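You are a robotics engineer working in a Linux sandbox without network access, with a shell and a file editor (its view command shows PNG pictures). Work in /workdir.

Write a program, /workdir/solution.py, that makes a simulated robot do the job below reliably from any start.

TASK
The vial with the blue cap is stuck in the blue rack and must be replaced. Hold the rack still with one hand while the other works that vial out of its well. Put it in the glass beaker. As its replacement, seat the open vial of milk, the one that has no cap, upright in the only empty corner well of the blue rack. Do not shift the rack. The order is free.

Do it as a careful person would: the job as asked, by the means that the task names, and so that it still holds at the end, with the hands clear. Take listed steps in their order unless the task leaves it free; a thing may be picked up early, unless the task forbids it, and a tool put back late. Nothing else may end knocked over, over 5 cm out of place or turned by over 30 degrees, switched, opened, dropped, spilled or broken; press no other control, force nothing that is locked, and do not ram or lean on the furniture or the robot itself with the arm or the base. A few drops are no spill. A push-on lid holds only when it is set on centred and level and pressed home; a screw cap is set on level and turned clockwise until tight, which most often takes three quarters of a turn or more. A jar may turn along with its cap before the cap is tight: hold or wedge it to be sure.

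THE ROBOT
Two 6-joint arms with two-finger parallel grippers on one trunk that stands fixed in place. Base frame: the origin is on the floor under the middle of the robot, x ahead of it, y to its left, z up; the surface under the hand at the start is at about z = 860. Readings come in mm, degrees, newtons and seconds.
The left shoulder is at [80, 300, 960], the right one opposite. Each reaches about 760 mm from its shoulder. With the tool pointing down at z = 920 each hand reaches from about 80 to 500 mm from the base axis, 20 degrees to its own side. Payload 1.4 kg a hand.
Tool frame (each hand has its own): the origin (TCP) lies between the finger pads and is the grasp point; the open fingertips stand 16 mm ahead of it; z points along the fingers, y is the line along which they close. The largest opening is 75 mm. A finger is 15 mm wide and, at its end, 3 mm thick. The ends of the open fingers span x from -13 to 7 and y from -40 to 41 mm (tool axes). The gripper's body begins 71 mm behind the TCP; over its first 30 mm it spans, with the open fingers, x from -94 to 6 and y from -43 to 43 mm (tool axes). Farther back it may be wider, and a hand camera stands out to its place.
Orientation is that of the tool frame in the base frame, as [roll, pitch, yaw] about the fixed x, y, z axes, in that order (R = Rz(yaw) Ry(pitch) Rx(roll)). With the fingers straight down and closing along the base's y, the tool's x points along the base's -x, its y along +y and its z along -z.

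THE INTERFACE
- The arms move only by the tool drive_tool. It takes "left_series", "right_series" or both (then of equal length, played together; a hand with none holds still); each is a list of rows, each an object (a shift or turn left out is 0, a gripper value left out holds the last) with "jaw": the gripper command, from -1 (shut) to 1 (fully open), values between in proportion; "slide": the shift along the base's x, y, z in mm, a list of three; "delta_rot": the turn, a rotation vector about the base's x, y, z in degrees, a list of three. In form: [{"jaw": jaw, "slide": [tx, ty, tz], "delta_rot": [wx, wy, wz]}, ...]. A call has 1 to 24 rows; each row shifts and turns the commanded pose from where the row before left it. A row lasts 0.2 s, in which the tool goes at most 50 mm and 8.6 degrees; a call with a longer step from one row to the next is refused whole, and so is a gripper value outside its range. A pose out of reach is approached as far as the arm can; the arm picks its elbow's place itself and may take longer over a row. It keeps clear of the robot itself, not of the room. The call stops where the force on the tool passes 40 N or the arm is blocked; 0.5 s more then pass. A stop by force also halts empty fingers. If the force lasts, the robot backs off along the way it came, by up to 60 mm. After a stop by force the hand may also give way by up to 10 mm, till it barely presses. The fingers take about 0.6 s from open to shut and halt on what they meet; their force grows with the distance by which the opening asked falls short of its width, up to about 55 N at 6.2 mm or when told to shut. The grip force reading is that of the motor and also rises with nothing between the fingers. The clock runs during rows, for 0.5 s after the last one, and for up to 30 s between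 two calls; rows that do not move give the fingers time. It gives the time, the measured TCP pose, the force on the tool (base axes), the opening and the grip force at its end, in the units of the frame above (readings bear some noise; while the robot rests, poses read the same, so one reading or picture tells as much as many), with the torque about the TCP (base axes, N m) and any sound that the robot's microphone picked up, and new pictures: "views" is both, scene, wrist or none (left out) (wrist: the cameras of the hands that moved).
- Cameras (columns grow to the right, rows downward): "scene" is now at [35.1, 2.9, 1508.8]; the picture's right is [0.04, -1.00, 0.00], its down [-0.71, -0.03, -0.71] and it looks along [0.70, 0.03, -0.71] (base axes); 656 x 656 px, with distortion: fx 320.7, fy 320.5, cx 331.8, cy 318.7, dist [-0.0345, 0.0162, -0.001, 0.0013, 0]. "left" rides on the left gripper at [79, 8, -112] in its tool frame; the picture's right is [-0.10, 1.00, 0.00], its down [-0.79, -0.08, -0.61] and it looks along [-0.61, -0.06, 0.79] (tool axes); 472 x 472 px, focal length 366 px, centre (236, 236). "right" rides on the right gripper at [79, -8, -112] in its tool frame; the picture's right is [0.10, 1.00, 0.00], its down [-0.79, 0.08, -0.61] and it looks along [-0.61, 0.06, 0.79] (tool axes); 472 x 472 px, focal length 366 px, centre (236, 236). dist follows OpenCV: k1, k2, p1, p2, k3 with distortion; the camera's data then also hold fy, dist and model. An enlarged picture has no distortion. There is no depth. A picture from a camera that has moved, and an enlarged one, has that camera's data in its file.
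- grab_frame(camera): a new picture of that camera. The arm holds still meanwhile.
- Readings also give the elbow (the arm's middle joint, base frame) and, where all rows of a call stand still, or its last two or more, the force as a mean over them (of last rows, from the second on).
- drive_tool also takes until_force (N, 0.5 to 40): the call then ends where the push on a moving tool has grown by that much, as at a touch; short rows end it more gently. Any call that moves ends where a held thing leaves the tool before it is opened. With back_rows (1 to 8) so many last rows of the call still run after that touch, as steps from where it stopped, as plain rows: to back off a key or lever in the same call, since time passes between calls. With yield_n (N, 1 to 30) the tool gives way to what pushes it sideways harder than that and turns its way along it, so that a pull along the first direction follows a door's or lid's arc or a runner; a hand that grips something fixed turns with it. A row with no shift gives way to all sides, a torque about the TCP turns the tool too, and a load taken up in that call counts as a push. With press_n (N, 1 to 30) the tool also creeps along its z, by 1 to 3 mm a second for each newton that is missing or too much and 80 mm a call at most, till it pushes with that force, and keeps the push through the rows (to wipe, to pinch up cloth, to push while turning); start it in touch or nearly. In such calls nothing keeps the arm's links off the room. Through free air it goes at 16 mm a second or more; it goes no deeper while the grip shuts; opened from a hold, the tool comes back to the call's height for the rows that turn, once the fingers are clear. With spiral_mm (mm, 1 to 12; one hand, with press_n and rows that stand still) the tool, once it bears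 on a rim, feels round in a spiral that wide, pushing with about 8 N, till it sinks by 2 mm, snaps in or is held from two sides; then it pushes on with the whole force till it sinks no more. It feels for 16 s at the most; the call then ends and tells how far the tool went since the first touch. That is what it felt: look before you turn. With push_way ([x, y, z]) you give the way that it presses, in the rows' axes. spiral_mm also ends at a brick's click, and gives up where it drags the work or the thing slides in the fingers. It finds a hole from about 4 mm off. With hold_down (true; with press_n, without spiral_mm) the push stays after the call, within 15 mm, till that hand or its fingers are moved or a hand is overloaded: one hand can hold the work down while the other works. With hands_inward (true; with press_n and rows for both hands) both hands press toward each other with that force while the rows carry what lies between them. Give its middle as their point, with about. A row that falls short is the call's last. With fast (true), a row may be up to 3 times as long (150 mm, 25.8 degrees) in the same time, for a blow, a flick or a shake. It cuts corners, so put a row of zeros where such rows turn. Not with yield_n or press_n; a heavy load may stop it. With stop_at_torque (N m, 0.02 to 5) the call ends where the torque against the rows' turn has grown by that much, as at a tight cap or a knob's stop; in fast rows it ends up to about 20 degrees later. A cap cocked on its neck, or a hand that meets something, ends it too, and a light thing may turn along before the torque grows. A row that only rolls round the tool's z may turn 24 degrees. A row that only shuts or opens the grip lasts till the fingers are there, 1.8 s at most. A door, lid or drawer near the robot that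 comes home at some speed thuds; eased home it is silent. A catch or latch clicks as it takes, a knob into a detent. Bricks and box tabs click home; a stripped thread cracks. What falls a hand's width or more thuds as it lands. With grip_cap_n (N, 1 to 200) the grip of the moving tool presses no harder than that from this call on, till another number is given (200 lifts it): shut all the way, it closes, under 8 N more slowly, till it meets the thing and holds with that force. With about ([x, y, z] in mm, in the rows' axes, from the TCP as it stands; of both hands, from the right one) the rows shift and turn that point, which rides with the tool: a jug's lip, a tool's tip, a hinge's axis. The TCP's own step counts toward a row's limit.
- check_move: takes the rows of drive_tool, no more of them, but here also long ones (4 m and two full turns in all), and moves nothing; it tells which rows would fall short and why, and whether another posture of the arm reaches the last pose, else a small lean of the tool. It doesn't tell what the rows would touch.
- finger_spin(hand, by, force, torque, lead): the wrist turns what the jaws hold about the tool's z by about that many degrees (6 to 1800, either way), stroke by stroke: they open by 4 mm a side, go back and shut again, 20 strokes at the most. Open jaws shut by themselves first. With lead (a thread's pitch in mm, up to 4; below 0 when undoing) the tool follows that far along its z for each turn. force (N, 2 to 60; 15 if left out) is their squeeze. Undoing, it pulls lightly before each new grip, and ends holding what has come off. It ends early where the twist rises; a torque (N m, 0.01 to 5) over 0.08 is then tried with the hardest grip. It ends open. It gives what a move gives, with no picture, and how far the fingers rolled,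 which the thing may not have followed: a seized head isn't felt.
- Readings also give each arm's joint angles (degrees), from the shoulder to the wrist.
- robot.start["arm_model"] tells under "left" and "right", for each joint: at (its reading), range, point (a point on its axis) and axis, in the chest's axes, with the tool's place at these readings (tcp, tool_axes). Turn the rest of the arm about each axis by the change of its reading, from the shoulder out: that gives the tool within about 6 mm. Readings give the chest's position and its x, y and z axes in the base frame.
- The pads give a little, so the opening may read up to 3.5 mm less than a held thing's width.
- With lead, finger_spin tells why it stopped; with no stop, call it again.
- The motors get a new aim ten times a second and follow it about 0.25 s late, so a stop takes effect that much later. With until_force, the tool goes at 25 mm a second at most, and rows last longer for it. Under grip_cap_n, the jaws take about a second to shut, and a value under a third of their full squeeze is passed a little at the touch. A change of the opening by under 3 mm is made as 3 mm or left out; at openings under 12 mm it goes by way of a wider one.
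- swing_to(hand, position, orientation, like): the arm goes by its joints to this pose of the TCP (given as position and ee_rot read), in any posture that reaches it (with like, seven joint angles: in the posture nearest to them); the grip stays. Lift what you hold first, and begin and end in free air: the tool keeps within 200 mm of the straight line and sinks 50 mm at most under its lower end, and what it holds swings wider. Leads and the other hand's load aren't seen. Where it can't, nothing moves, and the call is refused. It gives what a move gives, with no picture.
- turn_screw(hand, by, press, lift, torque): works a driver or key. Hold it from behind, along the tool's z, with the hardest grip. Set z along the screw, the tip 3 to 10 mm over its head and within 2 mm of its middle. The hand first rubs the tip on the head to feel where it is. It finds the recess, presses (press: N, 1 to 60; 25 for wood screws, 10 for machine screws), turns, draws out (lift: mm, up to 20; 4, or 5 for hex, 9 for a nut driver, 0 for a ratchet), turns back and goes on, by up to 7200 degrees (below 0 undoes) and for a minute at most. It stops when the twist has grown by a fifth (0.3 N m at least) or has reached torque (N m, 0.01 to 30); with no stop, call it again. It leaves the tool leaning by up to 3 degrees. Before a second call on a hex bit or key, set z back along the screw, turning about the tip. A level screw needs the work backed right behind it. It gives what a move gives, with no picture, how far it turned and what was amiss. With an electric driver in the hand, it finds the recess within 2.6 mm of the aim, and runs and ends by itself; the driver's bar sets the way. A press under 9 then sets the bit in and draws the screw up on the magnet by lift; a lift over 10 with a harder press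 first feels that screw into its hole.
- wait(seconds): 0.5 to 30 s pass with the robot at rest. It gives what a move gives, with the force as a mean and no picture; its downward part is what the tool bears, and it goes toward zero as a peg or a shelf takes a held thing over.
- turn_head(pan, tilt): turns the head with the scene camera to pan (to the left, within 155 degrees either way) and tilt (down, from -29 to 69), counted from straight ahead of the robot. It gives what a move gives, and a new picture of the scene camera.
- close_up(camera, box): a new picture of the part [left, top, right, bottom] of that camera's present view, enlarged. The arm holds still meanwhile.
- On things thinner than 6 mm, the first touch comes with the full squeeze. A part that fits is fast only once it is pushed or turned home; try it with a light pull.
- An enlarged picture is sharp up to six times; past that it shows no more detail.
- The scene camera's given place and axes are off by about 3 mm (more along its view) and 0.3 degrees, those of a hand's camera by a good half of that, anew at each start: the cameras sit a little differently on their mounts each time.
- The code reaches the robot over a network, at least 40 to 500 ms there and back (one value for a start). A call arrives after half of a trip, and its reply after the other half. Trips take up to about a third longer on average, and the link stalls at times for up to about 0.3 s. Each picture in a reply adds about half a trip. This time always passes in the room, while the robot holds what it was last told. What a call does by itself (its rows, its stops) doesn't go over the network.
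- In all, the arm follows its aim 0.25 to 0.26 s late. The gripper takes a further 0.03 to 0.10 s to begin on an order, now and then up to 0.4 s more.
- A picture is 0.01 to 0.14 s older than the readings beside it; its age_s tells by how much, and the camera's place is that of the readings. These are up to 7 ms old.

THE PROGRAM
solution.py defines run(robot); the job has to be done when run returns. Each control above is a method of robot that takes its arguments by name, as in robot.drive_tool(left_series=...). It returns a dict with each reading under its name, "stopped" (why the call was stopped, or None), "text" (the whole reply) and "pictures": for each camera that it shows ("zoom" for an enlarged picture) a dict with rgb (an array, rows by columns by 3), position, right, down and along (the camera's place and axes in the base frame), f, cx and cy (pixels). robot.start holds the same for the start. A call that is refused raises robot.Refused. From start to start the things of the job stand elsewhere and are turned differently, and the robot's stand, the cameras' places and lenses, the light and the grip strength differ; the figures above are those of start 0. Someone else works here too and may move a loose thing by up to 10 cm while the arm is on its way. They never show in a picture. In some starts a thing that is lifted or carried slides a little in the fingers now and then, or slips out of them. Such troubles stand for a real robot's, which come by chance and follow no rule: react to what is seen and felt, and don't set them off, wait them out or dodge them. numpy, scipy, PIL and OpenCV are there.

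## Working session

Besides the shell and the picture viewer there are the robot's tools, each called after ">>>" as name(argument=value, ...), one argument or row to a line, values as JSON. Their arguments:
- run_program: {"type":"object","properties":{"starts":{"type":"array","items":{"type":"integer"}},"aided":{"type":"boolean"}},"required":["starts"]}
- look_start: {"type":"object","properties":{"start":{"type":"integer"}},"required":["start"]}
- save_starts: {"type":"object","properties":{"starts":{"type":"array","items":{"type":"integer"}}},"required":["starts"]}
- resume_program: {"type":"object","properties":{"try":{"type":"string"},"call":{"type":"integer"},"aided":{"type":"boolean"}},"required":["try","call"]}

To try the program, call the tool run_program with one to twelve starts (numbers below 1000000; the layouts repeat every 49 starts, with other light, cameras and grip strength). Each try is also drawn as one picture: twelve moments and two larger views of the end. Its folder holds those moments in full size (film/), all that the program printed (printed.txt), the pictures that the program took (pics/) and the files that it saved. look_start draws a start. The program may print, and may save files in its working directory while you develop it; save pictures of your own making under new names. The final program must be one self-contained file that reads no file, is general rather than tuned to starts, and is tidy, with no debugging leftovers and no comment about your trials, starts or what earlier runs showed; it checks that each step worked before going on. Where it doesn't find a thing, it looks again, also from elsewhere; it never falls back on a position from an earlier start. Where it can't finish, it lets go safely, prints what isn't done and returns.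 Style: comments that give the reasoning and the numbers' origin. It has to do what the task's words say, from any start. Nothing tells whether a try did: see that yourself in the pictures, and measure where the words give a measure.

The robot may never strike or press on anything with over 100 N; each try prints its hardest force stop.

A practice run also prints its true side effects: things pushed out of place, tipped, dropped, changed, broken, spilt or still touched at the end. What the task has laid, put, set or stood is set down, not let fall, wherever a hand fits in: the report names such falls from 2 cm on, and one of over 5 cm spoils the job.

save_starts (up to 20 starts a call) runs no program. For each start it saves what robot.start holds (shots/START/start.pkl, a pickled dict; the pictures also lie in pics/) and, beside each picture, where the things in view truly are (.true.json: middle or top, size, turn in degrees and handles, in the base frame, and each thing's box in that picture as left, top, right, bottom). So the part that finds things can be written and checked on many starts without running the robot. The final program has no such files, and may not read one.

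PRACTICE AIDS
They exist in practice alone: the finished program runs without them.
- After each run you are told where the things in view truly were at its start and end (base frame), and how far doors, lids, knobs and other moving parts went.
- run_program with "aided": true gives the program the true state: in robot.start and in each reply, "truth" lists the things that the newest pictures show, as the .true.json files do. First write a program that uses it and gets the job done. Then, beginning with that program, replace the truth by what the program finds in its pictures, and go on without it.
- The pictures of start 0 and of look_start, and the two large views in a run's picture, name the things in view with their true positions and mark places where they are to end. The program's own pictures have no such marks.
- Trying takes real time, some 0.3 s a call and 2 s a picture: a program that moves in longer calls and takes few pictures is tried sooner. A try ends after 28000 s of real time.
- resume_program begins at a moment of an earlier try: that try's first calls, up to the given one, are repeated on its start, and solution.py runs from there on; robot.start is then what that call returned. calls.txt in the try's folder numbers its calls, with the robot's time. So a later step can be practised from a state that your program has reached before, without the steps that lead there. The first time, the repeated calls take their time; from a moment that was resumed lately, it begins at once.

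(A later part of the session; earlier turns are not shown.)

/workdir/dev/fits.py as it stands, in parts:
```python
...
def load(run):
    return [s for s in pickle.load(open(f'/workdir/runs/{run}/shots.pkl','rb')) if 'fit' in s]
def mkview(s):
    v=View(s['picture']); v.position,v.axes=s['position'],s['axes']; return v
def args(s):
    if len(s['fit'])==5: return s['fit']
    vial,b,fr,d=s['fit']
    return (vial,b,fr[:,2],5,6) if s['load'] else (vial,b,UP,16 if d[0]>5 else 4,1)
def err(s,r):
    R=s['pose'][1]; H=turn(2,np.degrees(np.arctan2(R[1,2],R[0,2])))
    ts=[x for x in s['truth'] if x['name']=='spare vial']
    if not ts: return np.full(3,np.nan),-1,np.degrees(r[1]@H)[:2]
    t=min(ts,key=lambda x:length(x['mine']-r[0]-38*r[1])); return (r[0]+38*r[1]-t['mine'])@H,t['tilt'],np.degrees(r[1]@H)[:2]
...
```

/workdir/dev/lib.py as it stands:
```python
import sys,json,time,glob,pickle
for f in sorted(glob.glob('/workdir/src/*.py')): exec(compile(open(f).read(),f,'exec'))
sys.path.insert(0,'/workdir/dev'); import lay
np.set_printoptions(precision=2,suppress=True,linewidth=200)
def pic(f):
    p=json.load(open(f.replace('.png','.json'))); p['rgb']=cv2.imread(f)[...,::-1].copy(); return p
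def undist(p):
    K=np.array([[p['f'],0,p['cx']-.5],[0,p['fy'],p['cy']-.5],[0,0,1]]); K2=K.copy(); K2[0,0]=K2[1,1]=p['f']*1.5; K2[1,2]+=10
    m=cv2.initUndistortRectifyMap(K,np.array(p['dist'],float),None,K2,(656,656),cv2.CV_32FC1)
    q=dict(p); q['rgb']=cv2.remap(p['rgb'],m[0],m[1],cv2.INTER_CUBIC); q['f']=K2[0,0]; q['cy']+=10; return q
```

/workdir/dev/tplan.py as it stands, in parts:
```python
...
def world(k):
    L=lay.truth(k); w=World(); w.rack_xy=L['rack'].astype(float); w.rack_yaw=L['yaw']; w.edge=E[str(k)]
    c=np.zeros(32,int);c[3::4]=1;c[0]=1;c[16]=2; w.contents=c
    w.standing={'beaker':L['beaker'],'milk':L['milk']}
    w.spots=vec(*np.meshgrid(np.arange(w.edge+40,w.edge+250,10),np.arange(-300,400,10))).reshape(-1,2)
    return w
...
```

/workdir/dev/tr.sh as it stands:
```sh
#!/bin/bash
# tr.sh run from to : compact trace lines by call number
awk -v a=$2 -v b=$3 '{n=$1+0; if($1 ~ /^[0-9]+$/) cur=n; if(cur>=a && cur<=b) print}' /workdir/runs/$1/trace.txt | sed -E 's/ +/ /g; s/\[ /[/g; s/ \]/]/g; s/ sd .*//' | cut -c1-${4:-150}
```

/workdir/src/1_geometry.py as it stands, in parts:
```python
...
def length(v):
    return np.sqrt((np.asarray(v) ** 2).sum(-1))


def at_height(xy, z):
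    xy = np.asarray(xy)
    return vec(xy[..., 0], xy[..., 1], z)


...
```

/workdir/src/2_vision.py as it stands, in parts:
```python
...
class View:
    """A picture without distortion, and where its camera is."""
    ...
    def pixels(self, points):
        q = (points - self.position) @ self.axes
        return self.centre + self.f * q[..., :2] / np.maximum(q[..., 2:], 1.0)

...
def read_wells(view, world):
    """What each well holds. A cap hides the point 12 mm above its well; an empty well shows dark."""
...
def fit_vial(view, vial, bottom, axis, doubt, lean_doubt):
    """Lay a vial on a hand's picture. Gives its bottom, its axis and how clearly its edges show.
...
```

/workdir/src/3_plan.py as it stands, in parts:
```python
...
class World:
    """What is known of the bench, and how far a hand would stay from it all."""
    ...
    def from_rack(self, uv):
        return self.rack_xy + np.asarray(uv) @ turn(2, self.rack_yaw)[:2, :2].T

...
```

```bash
cd /workdir; ls runs | tail -12; d=$(ls -d runs/018* ); echo $d; cat dev/fits.py; cat dev/shots.py; cat dev/lay.py | head -40; cat dev/tplan.py
```

```text
014_start4
015_start11
015_start18
016_start11
016_start18
017_start11
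018_start1
018_start10
018_start20
018_start5
018_start7
018_start9
runs/018_start1 runs/018_start10 runs/018_start20 runs/018_start5 runs/018_start7 runs/018_start9
from lib import *
from cal3 import montage
import cal3; cal3.DEBUG=DEBUG
def load(run):
    return [s for s in pickle.load(open(f'/workdir/runs/{run}/shots.pkl','rb')) if 'fit' in s]
def mkview(s):
    v=View(s['picture']); v.position,v.axes=s['position'],s['axes']; return v
def args(s):
    if len(s['fit'])==5: return s['fit']
    vial,b,fr,d=s['fit']
    return (vial,b,fr[:,2],5,6) if s['load'] else (vial,b,UP,16 if d[0]>5 else 4,1)
def err(s,r):
    R=s['pose'][1]; H=turn(2,np.degrees(np.arctan2(R[1,2],R[0,2])))
    ts=[x for x in s['truth'] if x['name']=='spare vial']
    if not ts: return np.full(3,np.nan),-1,np.degrees(r[1]@H)[:2]
    t=min(ts,key=lambda x:length(x['mine']-r[0]-38*r[1])); return (r[0]+38*r[1]-t['mine'])@H,t['tilt'],np.degrees(r[1]@H)[:2]
if __name__=='__main__':
    ims=[];raw='raw' in sys.argv
    for a in sys.argv[1:]:
        if a=='raw': continue
        if '_' in a: S={s['n']:s for s in load(a)}; run=a; continue
        s=S[int(a)]; t=time.time(); r=fit_vial(mkview(s),*args(s)); e=err(s,r); print(run,a,*e,'%.2f %.2f %.1fs'%(r[2],DEBUG['match'],time.time()-t))
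        if raw: DEBUG['pixels']=DEBUG['pixels'][::12]
        im=cal3.draw(s['picture']); cv2.putText(im,f'{run} {a}',(4,16),0,0.5,(0,255,255),1); ims.append(im)
    montage(ims)
from lib import *
def show(run,ns,out='/workdir/dev/a.png',cols=4,size=400,crop=None):
    ims=[]
    for r,n in zip(run,ns):
        s=[s for s in pickle.load(open(f'/workdir/runs/{r}/shots.pkl','rb')) if s['n']==n][0]
        im=s['picture']['rgb'][::-1,::-1,::-1]
        if crop: im=im[crop[1]:crop[3],crop[0]:crop[2]]
        im=cv2.resize(np.ascontiguousarray(im),(size,size),interpolation=cv2.INTER_CUBIC); cv2.putText(im,f'{r} {n} {s["who"]}',(4,16),0,0.5,(0,255,255),1); ims.append(im)
    while len(ims)%cols: ims.append(ims[0]*0)
    cv2.imwrite(out,np.vstack([np.hstack(ims[k:k+cols]) for k in range(0,len(ims),cols)]))
if __name__=='__main__':
    R=[];N=[]
    for a in sys.argv[1:]:
        if '_' in a: r=a
        else: R.append(r);N.append(int(a))
    show(R,N)
import pickle, json, numpy as np
IDS=[k for k in range(49) if k!=32]
def truth(i):
    t=json.load(open(f'/workdir/shots/{i}/pics/000_scene.true.json'))['things']
    g=lambda n:[x for x in t if x['name']==n]
    r=g('sample rack')[0]; b=g('lab beaker')[0]; v=[x for x in g('spare vial') if x['centre'][2]<910][0]
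    return dict(rack=np.array(r['centre'][:2]),yaw=r['yaw'],beaker=np.array(b['centre'][:2]),milk=np.array(v['centre'][:2]),all=t)
def rk(L,u,v):
    a=np.radians(L['yaw']); return L['rack']+np.array([[np.cos(a),-np.sin(a)],[np.sin(a),np.cos(a)]])@[u,v]
if __name__=='__main__':
    S={'L':np.array([60,300]),'R':np.array([60,-300])}
    for i in IDS:
        L=truth(i)
        d=lambda p:'%4d,%4d L%4d R%4d'%(p[0],p[1],np.linalg.norm(p-S['L']),np.linalg.norm(p-S['R']))
        dr=[x for x in L['all'] if x['name']=='right bench drawer']
        print('%2d yaw%5d'%(i,L['yaw']),'blue',d(rk(L,23,-69)),'| corner',d(rk(L,161,-69)),'| beaker',d(L['beaker']),'| milk',d(L['milk']), dr[0]['handles'] if dr else '',dr[0]['axis'] if dr else '')
    P=[]
    for i in IDS:
        L=truth(i);a=np.radians(L['yaw']);R=np.array([[np.cos(a),np.sin(a)],[-np.sin(a),np.cos(a)]])
        for x in L['all']:
            if x['name']=='vial cap': P.append(R@(np.array(x['centre'][:2])-L['rack']))
    P=np.array(P); k=np.round((P+[161,69])/46).astype(int)
    for key in sorted(set(map(tuple,k))):
        m=(k==key).all(1); print(key,m.sum(),P[m].mean(0).round(1),P[m].std(0).round(1))
import sys,json,time
for f in('1_geometry','3_plan'): exec(open(f'/workdir/src/{f}.py').read())
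sys.path.insert(0,'/workdir/dev'); import lay
E=json.load(open('/workdir/dev/edges.json'))
def world(k):
    L=lay.truth(k); w=World(); w.rack_xy=L['rack'].astype(float); w.rack_yaw=L['yaw']; w.edge=E[str(k)]
    c=np.zeros(32,int);c[3::4]=1;c[0]=1;c[16]=2; w.contents=c
    w.standing={'beaker':L['beaker'],'milk':L['milk']}
    w.spots=vec(*np.meshgrid(np.arange(w.edge+40,w.edge+250,10),np.arange(-300,400,10))).reshape(-1,2)
    return w
def fmt(r):
    return ' > '.join('%s t%d a%d o%d s%+d/%+d f%d c%d'%(t.hand[0].upper(),t.grip.tilt,t.grip.ahead,round((76 if t.source.name=='milk' else 80)-t.grip.below+tip_depth(t.grip.tilt)),round(t.source_heading-bearing(t.hand,t.source.xy)),round(t.goal_heading-bearing(t.hand,t.goal.xy)),t.fall,t.cost) for t in r)
if __name__=='__main__':
  for k in ([int(a) for a in sys.argv[1:]] or lay.IDS):
    w=world(k); t0=time.time()
    rs=plan_routes(w,'blue',w.well(16),w.beaker()); t1=time.time()
    s='%2d y%4d '%(k,w.rack_yaw)
    if rs:
        h=plan_hold(w,rs[0][0]); s+=fmt(rs[0])+(' H%s t%d c%d'%(w.to_rack(h[1]).round().astype(int),h[3],h[0]) if np.isfinite(h[0]) else ' NOHOLD')
    else: s+='NO BLUE'
    t2=time.time(); w.contents[16]=0
    rs=plan_routes(w,'milk',on_bench('milk',w.standing['milk']),w.well(28))
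    print(s.ljust(88),'|',fmt(rs[0]) if rs else 'NO MILK','%.0fs'%(time.time()-t0),flush=True)
```

```bash
cd /workdir; dev/tr.sh 018_start5 118 134 170; echo; dev/tr.sh 018_start9 52 66 170; cat dev/lib.py; sed -n 1,200p dev/cal3.py | grep -n "def \|DEBUG"
```

```text
118 267.8 L pick_up [498.9 -79.8 941.8] lag [-2.2 3.7 -0.2] [0.3 0.2 0.] F [-4 4 1] gap 64.3 0
119 269.9 L pick_up [501.8 -84. 938.] lag [-1.9 3.7 0.3] [0.2 0.2 -0.1] F [-4 3 0] gap 64.3 0
120 271.5 L pick_up [502.8 -85.8 936.9] lag [-1.6 3.3 1.1] [0.1 0.2 -0.2] F [-5 4 0] gap 64.3 0
121 view pick_up TRUE vial[502.7 -9.1 860.] t0 beaker[575.7 -251.1] vial[511.7 -93.1 860.] t0
121 fit milk [508.4 -93.4 862.2] moved [2.5 -0.4 -0.9] lean [-0.3 0.2] 0.61 ERR [-2.1 -2.6 2.2] tilt 0
122 274.6 L pick_up [503.1 -87.8 934.9] lag [-2.4 2.9 0.9] [0.1 0.3 -0.4] F [-8 7 -1] gap 64.3 0
123 276.1 L pick_up [503.1 -88.2 934.7] lag [-3.1 2.9 1.1] [0.3 0. -0.2] F [-4 3 0] gap 64.3 0
124 279.1 L grasp [505.3 -90.5 936.5] lag [-0.8 0.6 2.8] [-0.3 -0.3 0.1] F [0 -1 1] gap 33.3 26
125 281.7 L raise_to [504. -88.4 944.9] b[505.1 -90.1 870.5] lag [-2.2 2.7 -11.4] [0.8 1. 0.2] F [-6 4 -2] gap 33.3 27
126 fit milk [505.9 -91. 871.9] moved [1.2 0. 1.4] lean [0.1 -0.] 0.82 ERR [-2.5 -1.5 2.9] tilt 2
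126 fit milk [506.1 -91.2 871.8] moved [1.5 0. 1.3] lean [-0.2 0.2] 0.72 ERR [-2.5 -1.4 2.8] tilt 2
!! 127 STOPPED stopped in row 5 (left hand): the held thing left the tool; the commanded pose is now the measured one
127 285.5 L raise_to [506.1 -90.2 992.6] lag [0. 0. 0.] [0. 0. 0.] F [1 -2 -1] gap 0.0 42
the left hand was stopped: stopped in row 5 (left hand): the held thing left the tool; the commanded pose is now the measured one
129 293.1 L park [302.4 480.5 1080.] lag [2.8 0. -0.] [0.3 -0.4 -0.3] F [2 0 1] gap 0.0 43
130 head TRUE vial[502.7 -9.1 860.] t0 beaker[575.7 -251.1] vial[509.7 -93.1 860.] t0
131 head TRUE vial[502.7 -9.1 860.] t0 beaker[575.7 -251.1] vial[509.7 -93.1 860.] t0
 find_beaker [571.8 -252.9 955.] 0.86
132 head TRUE vial[502.7 -9.1 860.] t0 beaker[575.7 -251.1] vial[509.7 -93.1 860.] t0
 find_milk [509. -92.8] 1.00
132> plan_routes L t52 a6 b72 s-10/+0 f14 c25
133 302.3 L face [429.8 8.3 989.1] lag [-0.1 2.7 1.8] [0.1 0. 0.3] F [0 0 1] gap 64.4 0
134 view face TRUE vial[502.7 -9.1 860.] t0 beaker[575.7 -251.1] vial[509.7 -93.1 860.] t0
134 learn left 0 err [2.6 -5.4 5. 0.6 -3.5 -2.6] change [0. 0. 0. 0. 0. 0.]
134 fit milk [505.5 -89.8 862.4] moved [-4.6 -0.9 2.4] lean [0.1 0.] 0.61 ERR [-5.2 -1.2 2.4] tilt 0

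 52 98.8 L put_in_be [456.9 -81.8 990.7] b[462. -87.4 909.3] lag [-0.7 -0.6 -5.3] [0.9 0.6 0.1] F [6 -7 3] gap 39.8 52
 53 100.7 L put_in_be [458.2 -81.6 985.3] b[463.5 -87.5 903.9] lag [-0.2 -0.6 -2.9] [0.7 0.4 0.3] F [2 -4 2] gap 39.8 52
 54 102.4 L put_in_be [457.5 -81.8 981.1] b[462.7 -87.6 899.7] lag [-0.9 -0.8 -2.8] [0.6 0.3 0.2] F [3 -3 0] gap 39.8 52
 55 104.3 L put_in_be [457.5 -81.5 972.5] b[463. -87.4 891.1] lag [-1.3 -0.5 -0.7] [0.3 -0. 0.2] F [3 -3 2] gap 39.8 52
 56 106.2 L put_in_be [458.3 -81.8 972.6] b[463.6 -88.4 891.3] lag [-0.9 -0.8 4.5] [-0.2 -0.1 -0.1] F [-2 2 0] gap 39.8 52
 57 108.0 L put_in_be [458.7 -81.9 970.2] b[464. -88.3 888.9] lag [-0.3 -1.1 7.2] [-0.5 -0.2 -0.2] F [0 -1 1] gap 39.8 52
 58 109.6 L put_in_be [457.5 -80.5 963.2] b[461.9 -85.8 881.7] lag [-1.1 0.2 3.8] [-0.1 0.2 -0.3] F [-2 0 0] gap 39.8 52
 59 view put_in_be TRUE vial[455.3 -85.9 877.] t1 beaker[458.3 -89.9] vial[506.3 -278.9 860.] t0
 60 112.1 L let_go [457.9 -80.8 963.4] lag [-0.7 -0.1 4.] [-0.3 0.1 -0.3] F [-1 0 2] gap 45.3 0
!! 61 beaker moved [-12. 13. -1.]
 61 114.4 L back_off [447.8 -69.7 979.3] lag [2.1 -1.7 -3.8] [0.2 0.2 -0.] F [3 -4 1] gap 46.0 0
 62 116.1 L back_off [428.9 -51.2 1014.7] lag [3. -2.1 -4.] [0.1 0.1 -0.1] F [4 -4 1] gap 46.0 0
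 64 122.6 L park [302.2 481.3 1079.1] lag [2.7 0.7 -1.] [0.1 -0. -0.2] F [2 2 2] gap 46.0 0
 65 head TRUE beaker[446.3 -75.9] vial[506.3 -278.9 860.] t0
 66 head TRUE beaker[446.3 -75.9] vial[506.3 -278.9 860.] t0
 find_beaker [445.1 -76.3 955.] 0.88
import sys,json,time,glob,pickle
for f in sorted(glob.glob('/workdir/src/*.py')): exec(compile(open(f).read(),f,'exec'))
sys.path.insert(0,'/workdir/dev'); import lay
np.set_printoptions(precision=2,suppress=True,linewidth=200)
def pic(f):
    p=json.load(open(f.replace('.png','.json'))); p['rgb']=cv2.imread(f)[...,::-1].copy(); return p
def undist(p):
    K=np.array([[p['f'],0,p['cx']-.5],[0,p['fy'],p['cy']-.5],[0,0,1]]); K2=K.copy(); K2[0,0]=K2[1,1]=p['f']*1.5; K2[1,2]+=10
    m=cv2.initUndistortRectifyMap(K,np.array(p['dist'],float),None,K2,(656,656),cv2.CV_32FC1)
    q=dict(p); q['rgb']=cv2.remap(p['rgb'],m[0],m[1],cv2.INTER_CUBIC); q['f']=K2[0,0]; q['cy']+=10; return q
2:def draw(pic,crop=None,size=400):
4:    for q in DEBUG['pixels']: cv2.circle(im,tuple(np.round(q*3+1).astype(int)),max(1,int(np.ptp(DEBUG["pixels"],axis=0).max()/120)),(0,255,0),-1)
5:    for q in DEBUG['edges']: cv2.circle(im,tuple(np.round(q*3+1).astype(int)),1,(0,0,255),-1)
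6:    c=DEBUG['pixels'].mean(0)*3; h=int(np.ptp(DEBUG['pixels'],axis=0).max()*3*0.56)
9:def montage(ims,cols=4):
```

```bash
cd /workdir; python3 dev/tplan.py 2>&1 | cut -c1-190
```

```text
 0 y  16 L t52 a6 o16 s+0/+0 f14 c52 H[-92 -46] t62 c47                                  | NO MILK 1s
 1 y 108 L t44 a5 o16 s+0/+0 f0 c9 > R t50 a6 o16 s+0/+0 f14 c30 H[-138    0] t56 c33    | L t65 a7 o19 s+0/-20 f14 c46 2s
 2 y  -6 L t52 a6 o16 s+0/+0 f0 c24 > R t46 a5 o16 s+0/+0 f14 c20 H[-92 -46] t83 c77     | NO MILK 2s
 3 y  -1 R t52 a6 o16 s+0/+0 f14 c49 H[-138    0] t40 c25                                | R t71 a11 o19 s+0/+0 f14 c80 2s
 4 y-101 L t36 a4 o16 s+0/+0 f0 c7 > R t48 a5 o16 s+0/+0 f14 c33 H[138 -46] t52 c31      | R t48 a5 o23 s+0/+0 f14 c16 2s
 5 y 180 L t52 a6 o16 s+0/+0 f0 c24 > R t46 a5 o16 s+0/+0 f14 c21 H[138   0] t65 c42     | L t52 a6 o23 s+0/+0 f14 c19 2s
 6 y 170 L t68 a7 o16 s-20/+0 f0 c30 > R t46 a5 o16 s+0/+0 f14 c21 H[138   0] t62 c42    | L t56 a6 o23 s+0/+0 f14 c22 1s
 7 y -93 R t62 a7 o16 s+10/+0 f18 c60 H[-92   0] t32 c22                                 | R t48 a5 o23 s+0/+0 f14 c14 2s
 8 y -25 L t44 a5 o16 s+0/+0 f0 c8 > R t48 a5 o16 s+0/+0 f14 c24 H[138 -46] t83 c78      | L t54 a6 o23 s+0/+10 f14 c34 1s
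 9 y -73 L t48 a5 o16 s+0/+0 f14 c30 H[138   0] t48 c30                                  | R t48 a5 o23 s+0/+0 f14 c13 1s
10 y 180 L t48 a5 o16 s+0/+0 f0 c9 > R t36 a4 o16 s+0/+0 f14 c19 H[92  0] t62 c41        | L t54 a6 o23 s+10/+0 f14 c22 2s
11 y -93 R t46 a5 o16 s+10/+0 f14 c41 H[-92   0] t28 c22                                 | R t42 a5 o23 s+0/+0 f14 c14 1s
12 y 103 L t52 a6 o16 s-30/+0 f0 c19 > R t46 a5 o16 s+0/+0 f14 c21 H[-92   0] t48 c25    | L t42 a5 o19 s-10/+0 f14 c33 1s
13 y  19 R t62 a7 o16 s+10/+0 f18 c64 H[-138    0] t46 c26                               | L t59 a10 o15 s+0/+10 f42 c133 2s
14 y -10 R t56 a6 o16 s+0/+0 f18 c54 H[-138    0] t36 c25                                | L t65 a11 o27 s+0/+30 f14 c50 1s
15 y  75 L t46 a5 o16 s+0/+0 f0 c52 > R t56 a6 o16 s+0/+0 f18 c47 H[-138    0] t44 c26   | L t68 a7 o19 s+0/-30 f14 c50 1s
16 y  84 L t46 a5 o16 s+0/+0 f0 c34 > R t46 a5 o16 s+0/+0 f14 c32 H[-138    0] t56 c33   | L t65 a7 o23 s+0/-30 f14 c37 1s
17 y-169 L t59 a6 o16 s+0/+10 f18 c59 H[138   0] t54 c32                                 | L t36 a4 o19 s+0/+0 f14 c15 2s
18 y 113 L t44 a5 o16 s+0/+0 f0 c10 > R t46 a5 o16 s+0/+0 f14 c22 H[-138    0] t48 c28   | R t32 a4 o27 s+0/+0 f0 c0 > L t48 a5 o23 s+0/+0 f14 c15 2s
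19 y  94 L t44 a5 o16 s+0/+0 f0 c23 > R t46 a5 o16 s+0/+0 f14 c22 H[-138    0] t48 c27   | L t48 a5 o23 s+0/-10 f14 c28 2s
20 y -89 R t52 a6 o16 s+20/+0 f14 c52 H[-92 -46] t24 c22                                 | R t48 a5 o23 s+0/+0 f14 c13 1s
21 y-104 R t48 a5 o16 s+0/+0 f14 c40 H[-92 -46] t20 c23                                  | R t40 a5 o23 s+0/+0 f14 c13 1s
22 y 103 L t44 a5 o16 s+0/+0 f0 c14 > R t50 a6 o16 s+0/+0 f14 c30 H[-138    0] t62 c39   | L t44 a5 o23 s+0/+0 f14 c14 1s
23 y 151 L t48 a5 o16 s+0/+0 f0 c9 > R t59 a6 o16 s+0/+0 f18 c50 H[138   0] t62 c47      | L t62 a7 o23 s+0/+0 f14 c37 1s
24 y  96 L t44 a5 o16 s+0/+0 f0 c23 > R t46 a5 o16 s+0/+0 f14 c31 H[-138    0] t62 c43   | R t40 a5 o27 s+0/+0 f0 c1 > L t54 a6 o23 s+0/-20 f14 c24 2s
25 y  89 L t54 a6 o16 s-30/+0 f0 c72 > R t46 a5 o16 s+0/+0 f14 c32 H[-138    0] t48 c27  | R t40 a5 o27 s+0/+0 f0 c1 > L t65 a7 o19 s+10/-20 f14 c35 2s
26 y  78 L t44 a5 o16 s+0/+0 f0 c19 > R t36 a4 o16 s+0/+0 f14 c19 H[-138    0] t48 c26   | R t52 a6 o27 s-20/+0 f0 c13 > L t44 a5 o23 s+0/+0 f14 c26 2s
27 y  76 L t44 a5 o16 s+0/+0 f14 c39 H[-138    0] t46 c26                                | L t65 a7 o19 s+0/-45 f14 c39 1s
28 y-169 L t48 a5 o16 s+0/+0 f0 c10 > R t46 a5 o16 s+0/+0 f14 c23 H[138   0] t48 c28     | R t48 a5 o19 s+0/+0 f14 c18 2s
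29 y  86 L t44 a5 o16 s+0/+0 f0 c12 > R t36 a4 o16 s+0/+0 f14 c19 H[-138    0] t40 c25   | L t65 a7 o19 s+10/-30 f14 c47 1s
30 y -88 L t36 a4 o16 s+0/+0 f0 c7 > R t48 a5 o16 s+0/+0 f14 c25 H[138 -46] t59 c34      | R t54 a6 o23 s+0/+0 f14 c21 2s
31 y 179 L t52 a6 o16 s+0/+0 f14 c51 H[138   0] t56 c34                                  | L t48 a5 o23 s+0/+0 f14 c14 1s
33 y 178 L t48 a5 o16 s+0/+0 f0 c10 > R t48 a5 o16 s+0/+0 f14 c28 H[138   0] t54 c32     | L t62 a7 o23 s+0/+0 f14 c27 1s
34 y -81 R t48 a5 o16 s-20/+0 f14 c37 H[-138    0] t16 c22                               | R t40 a5 o23 s+0/+0 f14 c13 1s
35 y -67 R t48 a5 o16 s-10/+0 f14 c41 H[-138    0] t12 c21                               | R t48 a5 o23 s+0/+0 f14 c14 1s
36 y  91 L t46 a5 o16 s+0/+0 f0 c44 > R t48 a5 o16 s+0/+0 f14 c33 H[-138    0] t56 c34   | R t36 a4 o27 s+0/+0 f0 c1 > L t59 a6 o23 s+0/-20 f14 c29 2s
37 y -98 R t48 a5 o16 s+10/+0 f14 c42 H[-92   0] t32 c24                                 | R t48 a5 o23 s+0/+0 f14 c14 1s
38 y -91 R t65 a7 o12 s+10/+0 f18 c65 H[-92 -46] t20 c21                                 | R t48 a5 o23 s+0/+0 f14 c13 2s
39 y -79 L t48 a5 o16 s+0/+0 f0 c8 > R t50 a6 o16 s+0/+0 f14 c40 H[138 -46] t65 c42      | R t62 a7 o23 s+0/+0 f14 c27 2s
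40 y   2 R t59 a6 o16 s+0/+0 f18 c58 H[-92   0] t48 c27                                  | R t71 a11 o19 s+0/+0 f14 c69 2s
41 y-166 L t48 a5 o16 s+0/+0 f0 c10 > R t48 a5 o16 s+0/+0 f14 c38 H[138   0] t54 c31     | L t50 a6 o23 s+0/+0 f14 c18 1s
42 y 174 L t44 a5 o16 s+0/+0 f0 c8 > R t46 a5 o16 s+0/+0 f14 c22 H[138   0] t50 c30      | R t50 a6 o19 s+0/+0 f14 c19 2s
43 y  88 L t46 a5 o16 s+10/+20 f0 c54 > R t54 a6 o16 s+0/+0 f18 c49 H[-138    0] t46 c26 | L t62 a7 o19 s+0/-20 f14 c40 1s
44 y 155 L t48 a5 o16 s+0/+0 f0 c8 > R t44 a5 o16 s+0/+0 f14 c20 H[138   0] t62 c54      | L t65 a7 o23 s+0/+0 f14 c31 1s
45 y-173 L t48 a5 o16 s+0/+0 f0 c9 > R t48 a5 o16 s+0/+0 f14 c23 H[138   0] t50 c29      | R t56 a6 o19 s+0/+0 f14 c25 1s
46 y  89 L t46 a5 o16 s+0/+0 f0 c20 > R t46 a5 o16 s+0/+0 f14 c21 H[-138    0] t48 c27   | R t52 a6 o27 s-20/+0 f0 c14 > L t46 a5 o19 s+0/+0 f14 c19 2s
47 y 176 L t46 a5 o16 s+0/+0 f0 c9 > R t46 a5 o16 s+0/+0 f14 c20 H[138   0] t52 c31      | R t54 a6 o19 s+0/+0 f14 c25 2s
48 y  92 L t44 a5 o16 s+0/+0 f0 c11 > R t32 a4 o16 s+0/+0 f14 c18 H[-138    0] t46 c26   | R t36 a4 o27 s+0/+0 f0 c1 > L t44 a5 o23 s+0/+0 f14 c16 2s
```

```bash
cd /workdir; grep -n "STOPPED" runs/018_start7/trace.txt | cut -c1-60; dev/tr.sh 018_start7 100 122 140 | grep -v "fit\|learn"; cat dev/edges.json; python3 dev/lay.py | grep -E "^ ?(0|2|3|13|14|40|8) " | cut -c1-130
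```

```text
131:!! 104 STOPPED stopped in row 6 (right hand): the arm wa
101 187.0 R seat [483.2 47.3 1010.8] b[488.6 51.9 940.5] lag [17.2 15.1 48.5] [6.3 -7.3 0.5] F [2 2 9] gap 34.3 28
102 188.9 R seat [484.4 48.2 1009.9] b[490.7 53.3 939.6] lag [25.7 22.5 66.3] [8.6 -10.2 0.6] F [0 1 11] gap 34.3 28
103 190.8 R seat [485.1 48. 1008.7] b[491.8 53.3 938.5] lag [34.4 29.5 83.3] [10.9 -13.2 0.7] F [-2 -2 13] gap 34.3 29
!! 104 STOPPED stopped in row 6 (right hand): the arm was blocked; the commanded pose is now the measured one
104 193.3 R seat [487.1 51.2 1014.4] b[494.8 58. 944.5] lag [0. 0. 0.] [0. 0. 0.] F [-2 -1 -1] gap 34.3 28
the right hand was stopped: stopped in row 6 (right hand): the arm was blocked; the commanded pose is now the measured one
105 195.7 R withdraw [482.9 47.1 1051.1] b[488.9 52.3 980.9] lag [-4.4 -3.9 -6.3] [-1.2 1.4 0.1] F [-7 -5 -4] gap 34.3 28
107 205.0 R park [343. -517.1 1071.] b[342. -516.7 1000.3] lag [-0.1 -3.7 -9.] [0.8 2.1 0.3] F [1 0 0] gap 34.2 27
108 head TRUE beaker[678.1 -298.5] vial[339.1 -523.5 1002.] t10
109 head TRUE beaker[678.1 -298.5] vial[339.1 -523.5 1002.] t10
 find_beaker [674.6 -297.9 955.] 0.61
109> plan_routes R t48 a1 b70 s+0/+0 f14 c8
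111 215.5 R calibrate [453.4 17.2 1065.5] b[449.9 13.9 995.] lag [-3.3 -7.4 -6.2] [-1.8 1.2 -0.1] F [-4 -4 -3] gap 32.1 28
112 view calibrate TRUE beaker[678.1 -298.5] vial[454.1 17.5 996.] t15
114 219.8 R seat [472.6 34.2 1037.2] b[469.1 30.4 967.4] lag [-2.2 -4.9 -13.8] [-2.3 1.9 -0.2] F [5 3 2] gap 32.1 28
115 221.8 R seat [473.3 36.8 1031.3] b[471. 34.1 961.4] lag [-2.8 -5.3 -14.4] [-2.8 2.3 -0.1] F [3 3 1] gap 32.1 28
116 view seat TRUE beaker[678.1 -298.5] vial[477.1 38.5 961.] t9
118 225.9 R seat [474.6 39.3 1024.1] b[472.5 37.5 954.7] lag [-2.5 -5.2 -14.3] [-2.5 2.1 0.] F [4 3 1] gap 32.1 28
119 227.4 R seat [474.9 39.7 1019.] b[473.1 38.1 949.6] lag [-2.5 -5.2 -15.8] [-2.4 2.1 0.1] F [-1 -1 0] gap 32.1 27
120 view seat TRUE beaker[678.1 -298.5] vial[479.1 42.5 948.] t7
122 230.9 R seat [474.4 40.1 1017.9] b[472.9 38.1 948.5] lag [-3.5 -5.3 -14.] [-2. 1.7 0.3] F [1 2 0] gap 32.1 27
{"0": 400, "1": 400, "2": 350, "3": 400, "4": 400, "5": 450, "6": 450, "7": 450, "8": 400, "9": 350, "10": 400, "11": 350, "12": 400, "13": 400, "14": 350, "15": 450, "16": 450, "17": 400, "18": 400, "19": 400, "20": 400, "21": 400, "22": 400, "23": 400, "24": 450, "25": 450, "26": 400, "27": 350, "28": 400, "29": 350, "30": 400, "31": 350, "33": 450, "34": 400, "35": 350, "36": 450, "37": 400, "38": 450, "39": 450, "40": 400, "41": 350, "42": 350, "43": 450, "44": 400, "45": 400, "46": 400, "47": 400, "48": 400} 0 yaw   16 blue  675, 127 L 638 R 748 | corner  807, 165 L 759 R 880 | beaker  514, -64 L 581 R 511 | milk  530,-209 L 692 R 478 
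 2 yaw   -6 blue  662, 121 L 628 R 735 | corner  799, 107 L 764 R 844 | beaker  550,-121 L 646 R 521 | milk  459,-215 L 651 R 407 
 3 yaw   -1 blue  585,  56 L 579 R 635 | corner  723,  54 L 707 R 752 | beaker  618,-194 L 745 R 567 | milk  520,-160 L 650 R 480 
 8 yaw  -25 blue  547, 155 L 508 R 667 | corner  672,  97 L 645 R 730 | beaker  619,-242 L 778 R 562 | milk  506, -92 L 593 R 492 
13 yaw   19 blue  629,  69 L 614 R 678 | corner  759, 114 L 723 R 813 | beaker  575,-257 L 758 R 516 | milk  429,-140 L 574 R 402 
14 yaw  -10 blue  561, 124 L 531 R 656 | corner  697, 100 L 668 R 752 | beaker  601,-258 L 777 R 542 | milk  528,-128 L 634 R 498 
40 yaw    2 blue  572,  56 L 567 R 624 | corner  710,  61 L 692 R 744 | beaker  720,-290 L 885 R 660 | milk  417,-145 L 570 R 389 
```

```bash
cd /workdir/dev; cat > th.py <<'EOF'
from lib import *
ims=[]
for run in ('018_start7','018_start9','018_start20'):
    S=[s for s in pickle.load(open(f'/workdir/runs/{run}/shots.pkl','rb')) if s['who'].startswith('head')]
    for s in S[-2:]:
        v=View(s['picture']); w=World(); w.rack_xy,w.rack_yaw,w.contents=s['rack']
        if 'rack' in s['who']:
            c,g=read_wells(v,w); print(run,s['n'],c.reshape(8,4).T,g)
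            k=int(np.argmax(w.contents==MILK)); m=v.pixels(at_height(w.from_rack(WELLS[k]),RACK_TOP)); h=70
        else: m=v.pixels(at_height(s['standing']['beaker'],915)); h=130
        im=cv2.getRectSubPix(s['picture']['rgb'][...,::-1].copy(),(2*h,2*h),tuple(m)); ims.append(cv2.resize(im,(330,330),interpolation=cv2.INTER_CUBIC))
cv2.imwrite('a.png',np.vstack([np.hstack(ims[0::2]),np.hstack(ims[1::2])]))
EOF
python3 th.py
```

```text
018_start7 147 [[1 1 1 1 1 1 1 1]
 [0 0 0 0 0 0 0 2]
 [0 0 0 0 0 0 0 0]
 [1 0 0 0 0 0 0 1]] [0.67 0.85]
018_start9 146 [[1 1 1 1 1 1 1 1]
 [0 0 0 0 0 0 0 0]
 [0 0 0 0 0 0 0 0]
 [0 0 0 0 0 0 0 1]] [0.26 0.3 ]
018_start20 115 [[1 1 1 1 1 1 1 1]
 [0 0 0 0 0 0 0 0]
 [0 0 0 0 0 0 0 0]
 [1 0 0 0 0 0 0 1]] [0.17 0.18]
```

View /workdir/dev/a.png

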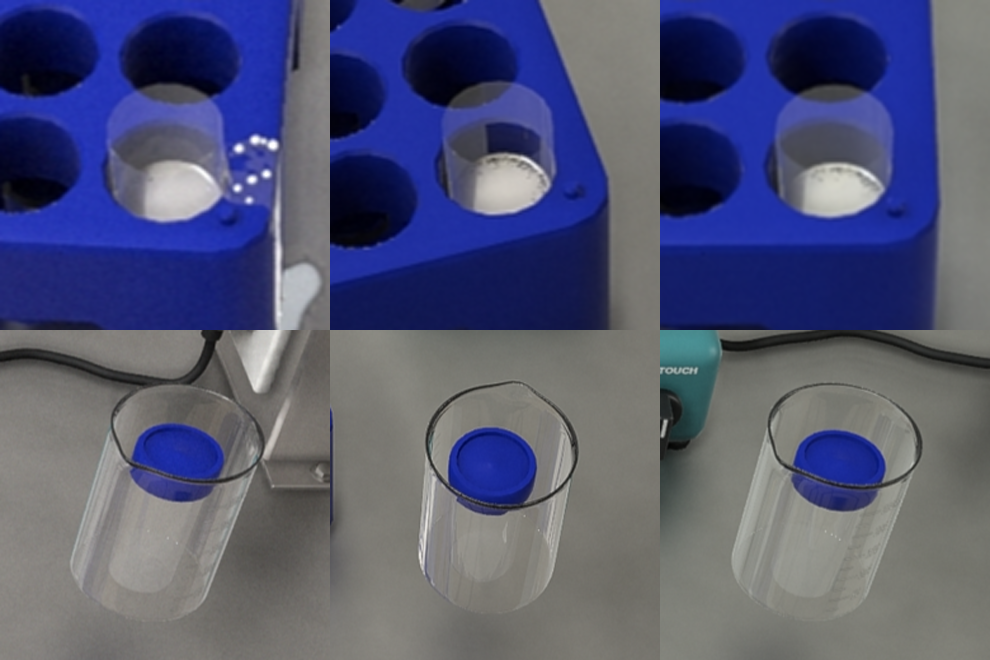

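```bash
cd /workdir/dev; cat > ov.py <<'EOF'
from tplan import *
for k in lay.IDS:
    w=world(k)
    o=[w.from_rack([[s*u,v] for v in (-92,92)])[:,0]-w.edge for s in (-1,1) for u in (190,152)]
    if np.min(o)<10: print(k,w.rack_yaw,w.rack_xy,np.round(o).astype(int).tolist())
EOF
python3 ov.py
```

```text
1 108.0 [534. 210.] [[280, 105], [268, 93], [163, -12], [175, 0]]
3 -1.0 [564. 126.] [[-28, -24], [10, 14], [352, 356], [314, 318]]
4 -101.0 [526. 285.] [[72, 253], [65, 245], [-1, 180], [7, 187]]
7 -93.0 [557. 199.] [[25, 209], [23, 207], [5, 189], [7, 191]]
8 -25.0 [556. 228.] [[-55, 23], [-21, 57], [289, 367], [255, 333]]
9 -73.0 [498. 207.] [[4, 180], [16, 192], [116, 292], [104, 280]]
10 180.0 [542. 160.] [[332, 332], [294, 294], [-48, -48], [-10, -10]]
12 103.0 [509. 150.] [[241, 62], [233, 54], [156, -23], [164, -15]]
13 19.0 [585. 127.] [[35, -25], [71, 11], [395, 335], [359, 299]]
14 -10.0 [551. 196.] [[-2, 30], [35, 67], [372, 404], [335, 367]]
15 75.0 [583. 106.] [[173, -5], [183, 5], [271, 93], [261, 83]]
17 -169.0 [566. 186.] [[335, 370], [298, 333], [-38, -3], [-1, 34]]
18 113.0 [519. 145.] [[278, 109], [263, 94], [129, -40], [144, -25]]
21 -104.0 [528. 158.] [[85, 263], [76, 254], [-7, 171], [2, 180]]
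23 151.0 [579. 125.] [[390, 301], [357, 267], [57, -32], [91, 1]]
27 76.0 [480. 244.] [[173, -5], [182, 4], [265, 87], [256, 78]]
28 -169.0 [584. 111.] [[353, 388], [316, 351], [-20, 15], [17, 52]]
33 178.0 [626. 136.] [[369, 363], [331, 325], [-11, -17], [27, 21]]
34 -81.0 [498. 159.] [[-23, 159], [-17, 165], [37, 219], [31, 213]]
35 -67.0 [497. 215.] [[-12, 157], [3, 172], [137, 306], [122, 291]]
38 -91.0 [540. 205.] [[1, 185], [1, 185], [-5, 179], [-5, 179]]
40 2.0 [547. 125.] [[-40, -46], [-2, -8], [340, 334], [302, 296]]
42 174.0 [542.  88.] [[391, 371], [353, 334], [13, -7], [50, 31]]
44 155.0 [573. 182.] [[384, 306], [350, 272], [40, -38], [74, -4]]
45 -173.0 [606. 135.] [[383, 406], [346, 368], [6, 29], [44, 66]]
47 176.0 [566. 112.] [[362, 349], [324, 311], [-17, -30], [21, 8]]
48 92.0 [504. 186.] [[203, 19], [201, 17], [189, 5], [191, 7]]
```

```bash
cd /workdir/dev; cat > neg.py <<'EOF'
from fits import *
P=[];N=[]
for run in ('018_start1','018_start5','018_start7','018_start9','018_start10','018_start20'):
    for s in load(run):
        a=list(args(s)); v=mkview(s); r=fit_vial(v,*a); e,t,lean=err(s,r)
        kind=a[0]+(' hand' if s['load'] else ' far' if a[3]>5 else ' near')
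        P.append((kind,run,s['n'],r[2],DEBUG['match'],e,t,lean))
        if not s['load']:
            R=s['pose'][1]
            for sg in (-1,1):
                a2=list(a); a2[1]=r[0]+sg*(85 if a[3]>5 else 55)*R[:,1]; r2=fit_vial(v,*a2); N.append((kind,run,s['n'],r2[2],DEBUG['match'],length(r2[0]-r[0])))
for kind in sorted(set(p[0] for p in P)):
    Q=[p for p in P if p[0]==kind]; print(kind,len(Q),'clar',np.sort([q[3] for q in Q]).round(2)[[0,1,len(Q)//2,-1]],'match',np.sort([q[4] for q in Q]).round(2)[[0,1,len(Q)//2,-1]])
    Q=[p for p in N if p[0]==kind]
    if Q: print('    neg',' '.join('%.2f/%.2f/%d'%q[3:] for q in sorted(Q,key=lambda q:-q[3])[:6]))
for p in P:
    if p[3]<0.25: print(*p)
EOF
time python3 neg.py
```

```text
blue far 10 clar [0.34 0.34 0.35 0.36] match [0.82 0.82 0.85 0.87]
    neg 0.16/0.62/101 0.16/0.64/106 0.16/0.67/102 0.15/0.61/100 0.15/0.58/101 0.14/0.55/94
blue hand 5 clar [0.52 0.52 0.54 0.58] match [0.93 0.98 0.98 0.99]
blue near 2 clar [0.14 0.46 0.46 0.46] match [0.61 0.81 0.81 0.81]
    neg 0.14/0.55/67 0.10/0.45/60 0.07/0.28/44 0.06/0.26/59
milk far 13 clar [0.25 0.26 0.41 0.42] match [0.58 0.6  0.83 0.84]
    neg 0.13/0.55/136 0.13/0.45/86 0.12/0.56/134 0.11/0.35/88 0.11/0.43/125 0.10/0.35/85
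milk hand 34 clar [0.26 0.32 0.48 0.57] match [0.51 0.52 0.9  0.97]
milk near 18 clar [0.17 0.17 0.33 0.44] match [0.43 0.43 0.56 0.78]
    neg 0.21/0.31/63 0.18/0.29/65 0.17/0.17/64 0.16/0.42/68 0.15/0.29/67 0.14/0.41/67
blue near 018_start5 83 0.1415149143763951 0.6118369 [-5.22 -4.34 -0.7 ] 0 [1.32 0.27]
milk far 018_start5 134 0.24505043029785156 0.57959336 [-2.46 -1.01  1.37] 0 [0.24 0.17]
milk near 018_start10 219 0.1677999496459961 0.54096115 [  4.31 -11.31   6.82] 0 [0.  0.1]
milk near 018_start10 230 0.1769561290740967 0.5636299 [ 17.38 -11.92   5.09] 0 [0. 0.]
milk near 018_start10 247 0.16631417274475097 0.5452856 [  5.17 -11.63   6.29] 0 [-0.01 -0.2 ]
milk near 018_start10 278 0.21039363316127233 0.5430902 [  8.09 -10.49   6.61] 0 [-0.24 -0.19]
milk near 018_start10 284 0.23535308837890626 0.5017047 [22.39 -9.6   4.16] 0 [0. 0.]
real	0m42.309s
user	1m18.097s
sys	0m3.789s
```

```bash
cd /workdir/dev; python3 - <<'EOF'
from fits import *
for run in ('018_start1','018_start5','018_start7','018_start9','018_start20'):
    for s in load(run):
        if s['load']: continue
        a=list(args(s)); r=fit_vial(mkview(s),*a); e,t,lean=err(s,r); print(run,s['n'],a[0],a[3],'%.2f %.2f'%(r[2],DEBUG['match']),e,'moved %.0f'%length(r[0]-a[1]))
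EOF
```

```text
018_start1 114 blue 16 0.34 0.82 [-1.54 -4.1  -1.3 ] moved 2
018_start1 122 blue 16 0.34 0.83 [-2.2  -4.44 -1.24] moved 2
018_start1 128 blue 16 0.34 0.82 [-1.81 -4.34 -1.49] moved 3
018_start1 134 blue 16 0.34 0.83 [-1.65 -4.35 -1.3 ] moved 3
018_start1 141 milk 16 0.34 0.76 [ 3.26 -6.23  3.6 ] moved 6
018_start1 144 milk 4 0.37 0.48 [ 2.78 -3.52  4.39] moved 3
018_start1 148 milk 4 0.41 0.58 [ 2.91 -1.27  4.2 ] moved 3
018_start5 70 blue 16 0.35 0.86 [ 4.26  1.96 -2.26] moved 6
018_start5 76 blue 16 0.36 0.85 [ 2.13  1.54 -0.83] moved 4
018_start5 79 blue 4 0.46 0.81 [ 2.16  2.28 -0.95] moved 2
018_start5 83 blue 4 0.14 0.61 [-5.22 -4.34 -0.7 ] moved 13
018_start5 91 blue 16 0.35 0.87 [ 4.27  1.77 -2.43] moved 6
018_start5 97 blue 16 0.35 0.86 [ 4.07  1.83 -2.31] moved 6
018_start5 103 blue 16 0.35 0.85 [ 1.26  1.48 -0.69] moved 3
018_start5 109 blue 16 0.35 0.86 [ 3.27  2.05 -2.1 ] moved 6
018_start5 115 milk 16 0.26 0.60 [-1.68 -1.24  0.92] moved 2
018_start5 117 milk 4 0.27 0.43 [-0.6  -2.13  1.44] moved 4
018_start5 121 milk 4 0.33 0.56 [-2.22 -2.41  2.02] moved 3
018_start5 134 milk 16 0.25 0.58 [-2.46 -1.01  1.37] moved 3
018_start5 137 milk 4 0.27 0.43 [-2.59 -2.24  2.23] moved 3
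018_start5 141 milk 4 0.29 0.54 [-3.14 -2.5   2.47] moved 2
018_start7 67 milk 16 0.31 0.67 [ 4.52  0.24 -0.58] moved 4
018_start7 69 milk 4 0.40 0.61 [ 1.9   2.78 -0.61] moved 3
018_start7 73 milk 4 0.40 0.75 [ 1.92  3.39 -0.4 ] moved 1
018_start9 69 milk 16 0.38 0.80 [ 5.46 -5.44 -7.12] moved 11
018_start9 71 milk 4 0.43 0.71 [ 4.18 -5.49 -5.03] moved 1
018_start9 75 milk 4 0.37 0.75 [ 3.45 -4.07 -4.66] moved 1
018_start20 69 milk 16 0.37 0.76 [ 4.52 -0.26 -1.85] moved 7
018_start20 71 milk 4 0.44 0.69 [ 4.16 -0.95 -1.6 ] moved 3
018_start20 75 milk 4 0.41 0.78 [ 3.11  0.08 -1.02] moved 2
```

```bash
cd /workdir/dev; python3 fits.py 018_start5 79 83 115 117 121 137 018_start1 144 148
```

```text
018_start5 79 [ 2.16  2.28 -0.95] 0 [-0.24  0.19] 0.46 0.81 0.3s
018_start5 83 [-5.22 -4.34 -0.7 ] 0 [1.32 0.27] 0.14 0.61 0.4s
018_start5 115 [-1.68 -1.24  0.92] 0 [-0.23  0.13] 0.26 0.60 0.3s
018_start5 117 [-0.6  -2.13  1.44] 0 [0.02 0.37] 0.27 0.43 0.3s
018_start5 121 [-2.22 -2.41  2.02] 0 [-0.22  0.39] 0.33 0.56 0.2s
018_start5 137 [-2.59 -2.24  2.23] 0 [-0.19  0.38] 0.27 0.43 0.2s
018_start1 144 [ 2.78 -3.52  4.39] 0 [-0.23  0.14] 0.37 0.48 0.2s
018_start1 148 [ 2.91 -1.27  4.2 ] 0 [ 0.89 -0.27] 0.41 0.58 0.2s
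```

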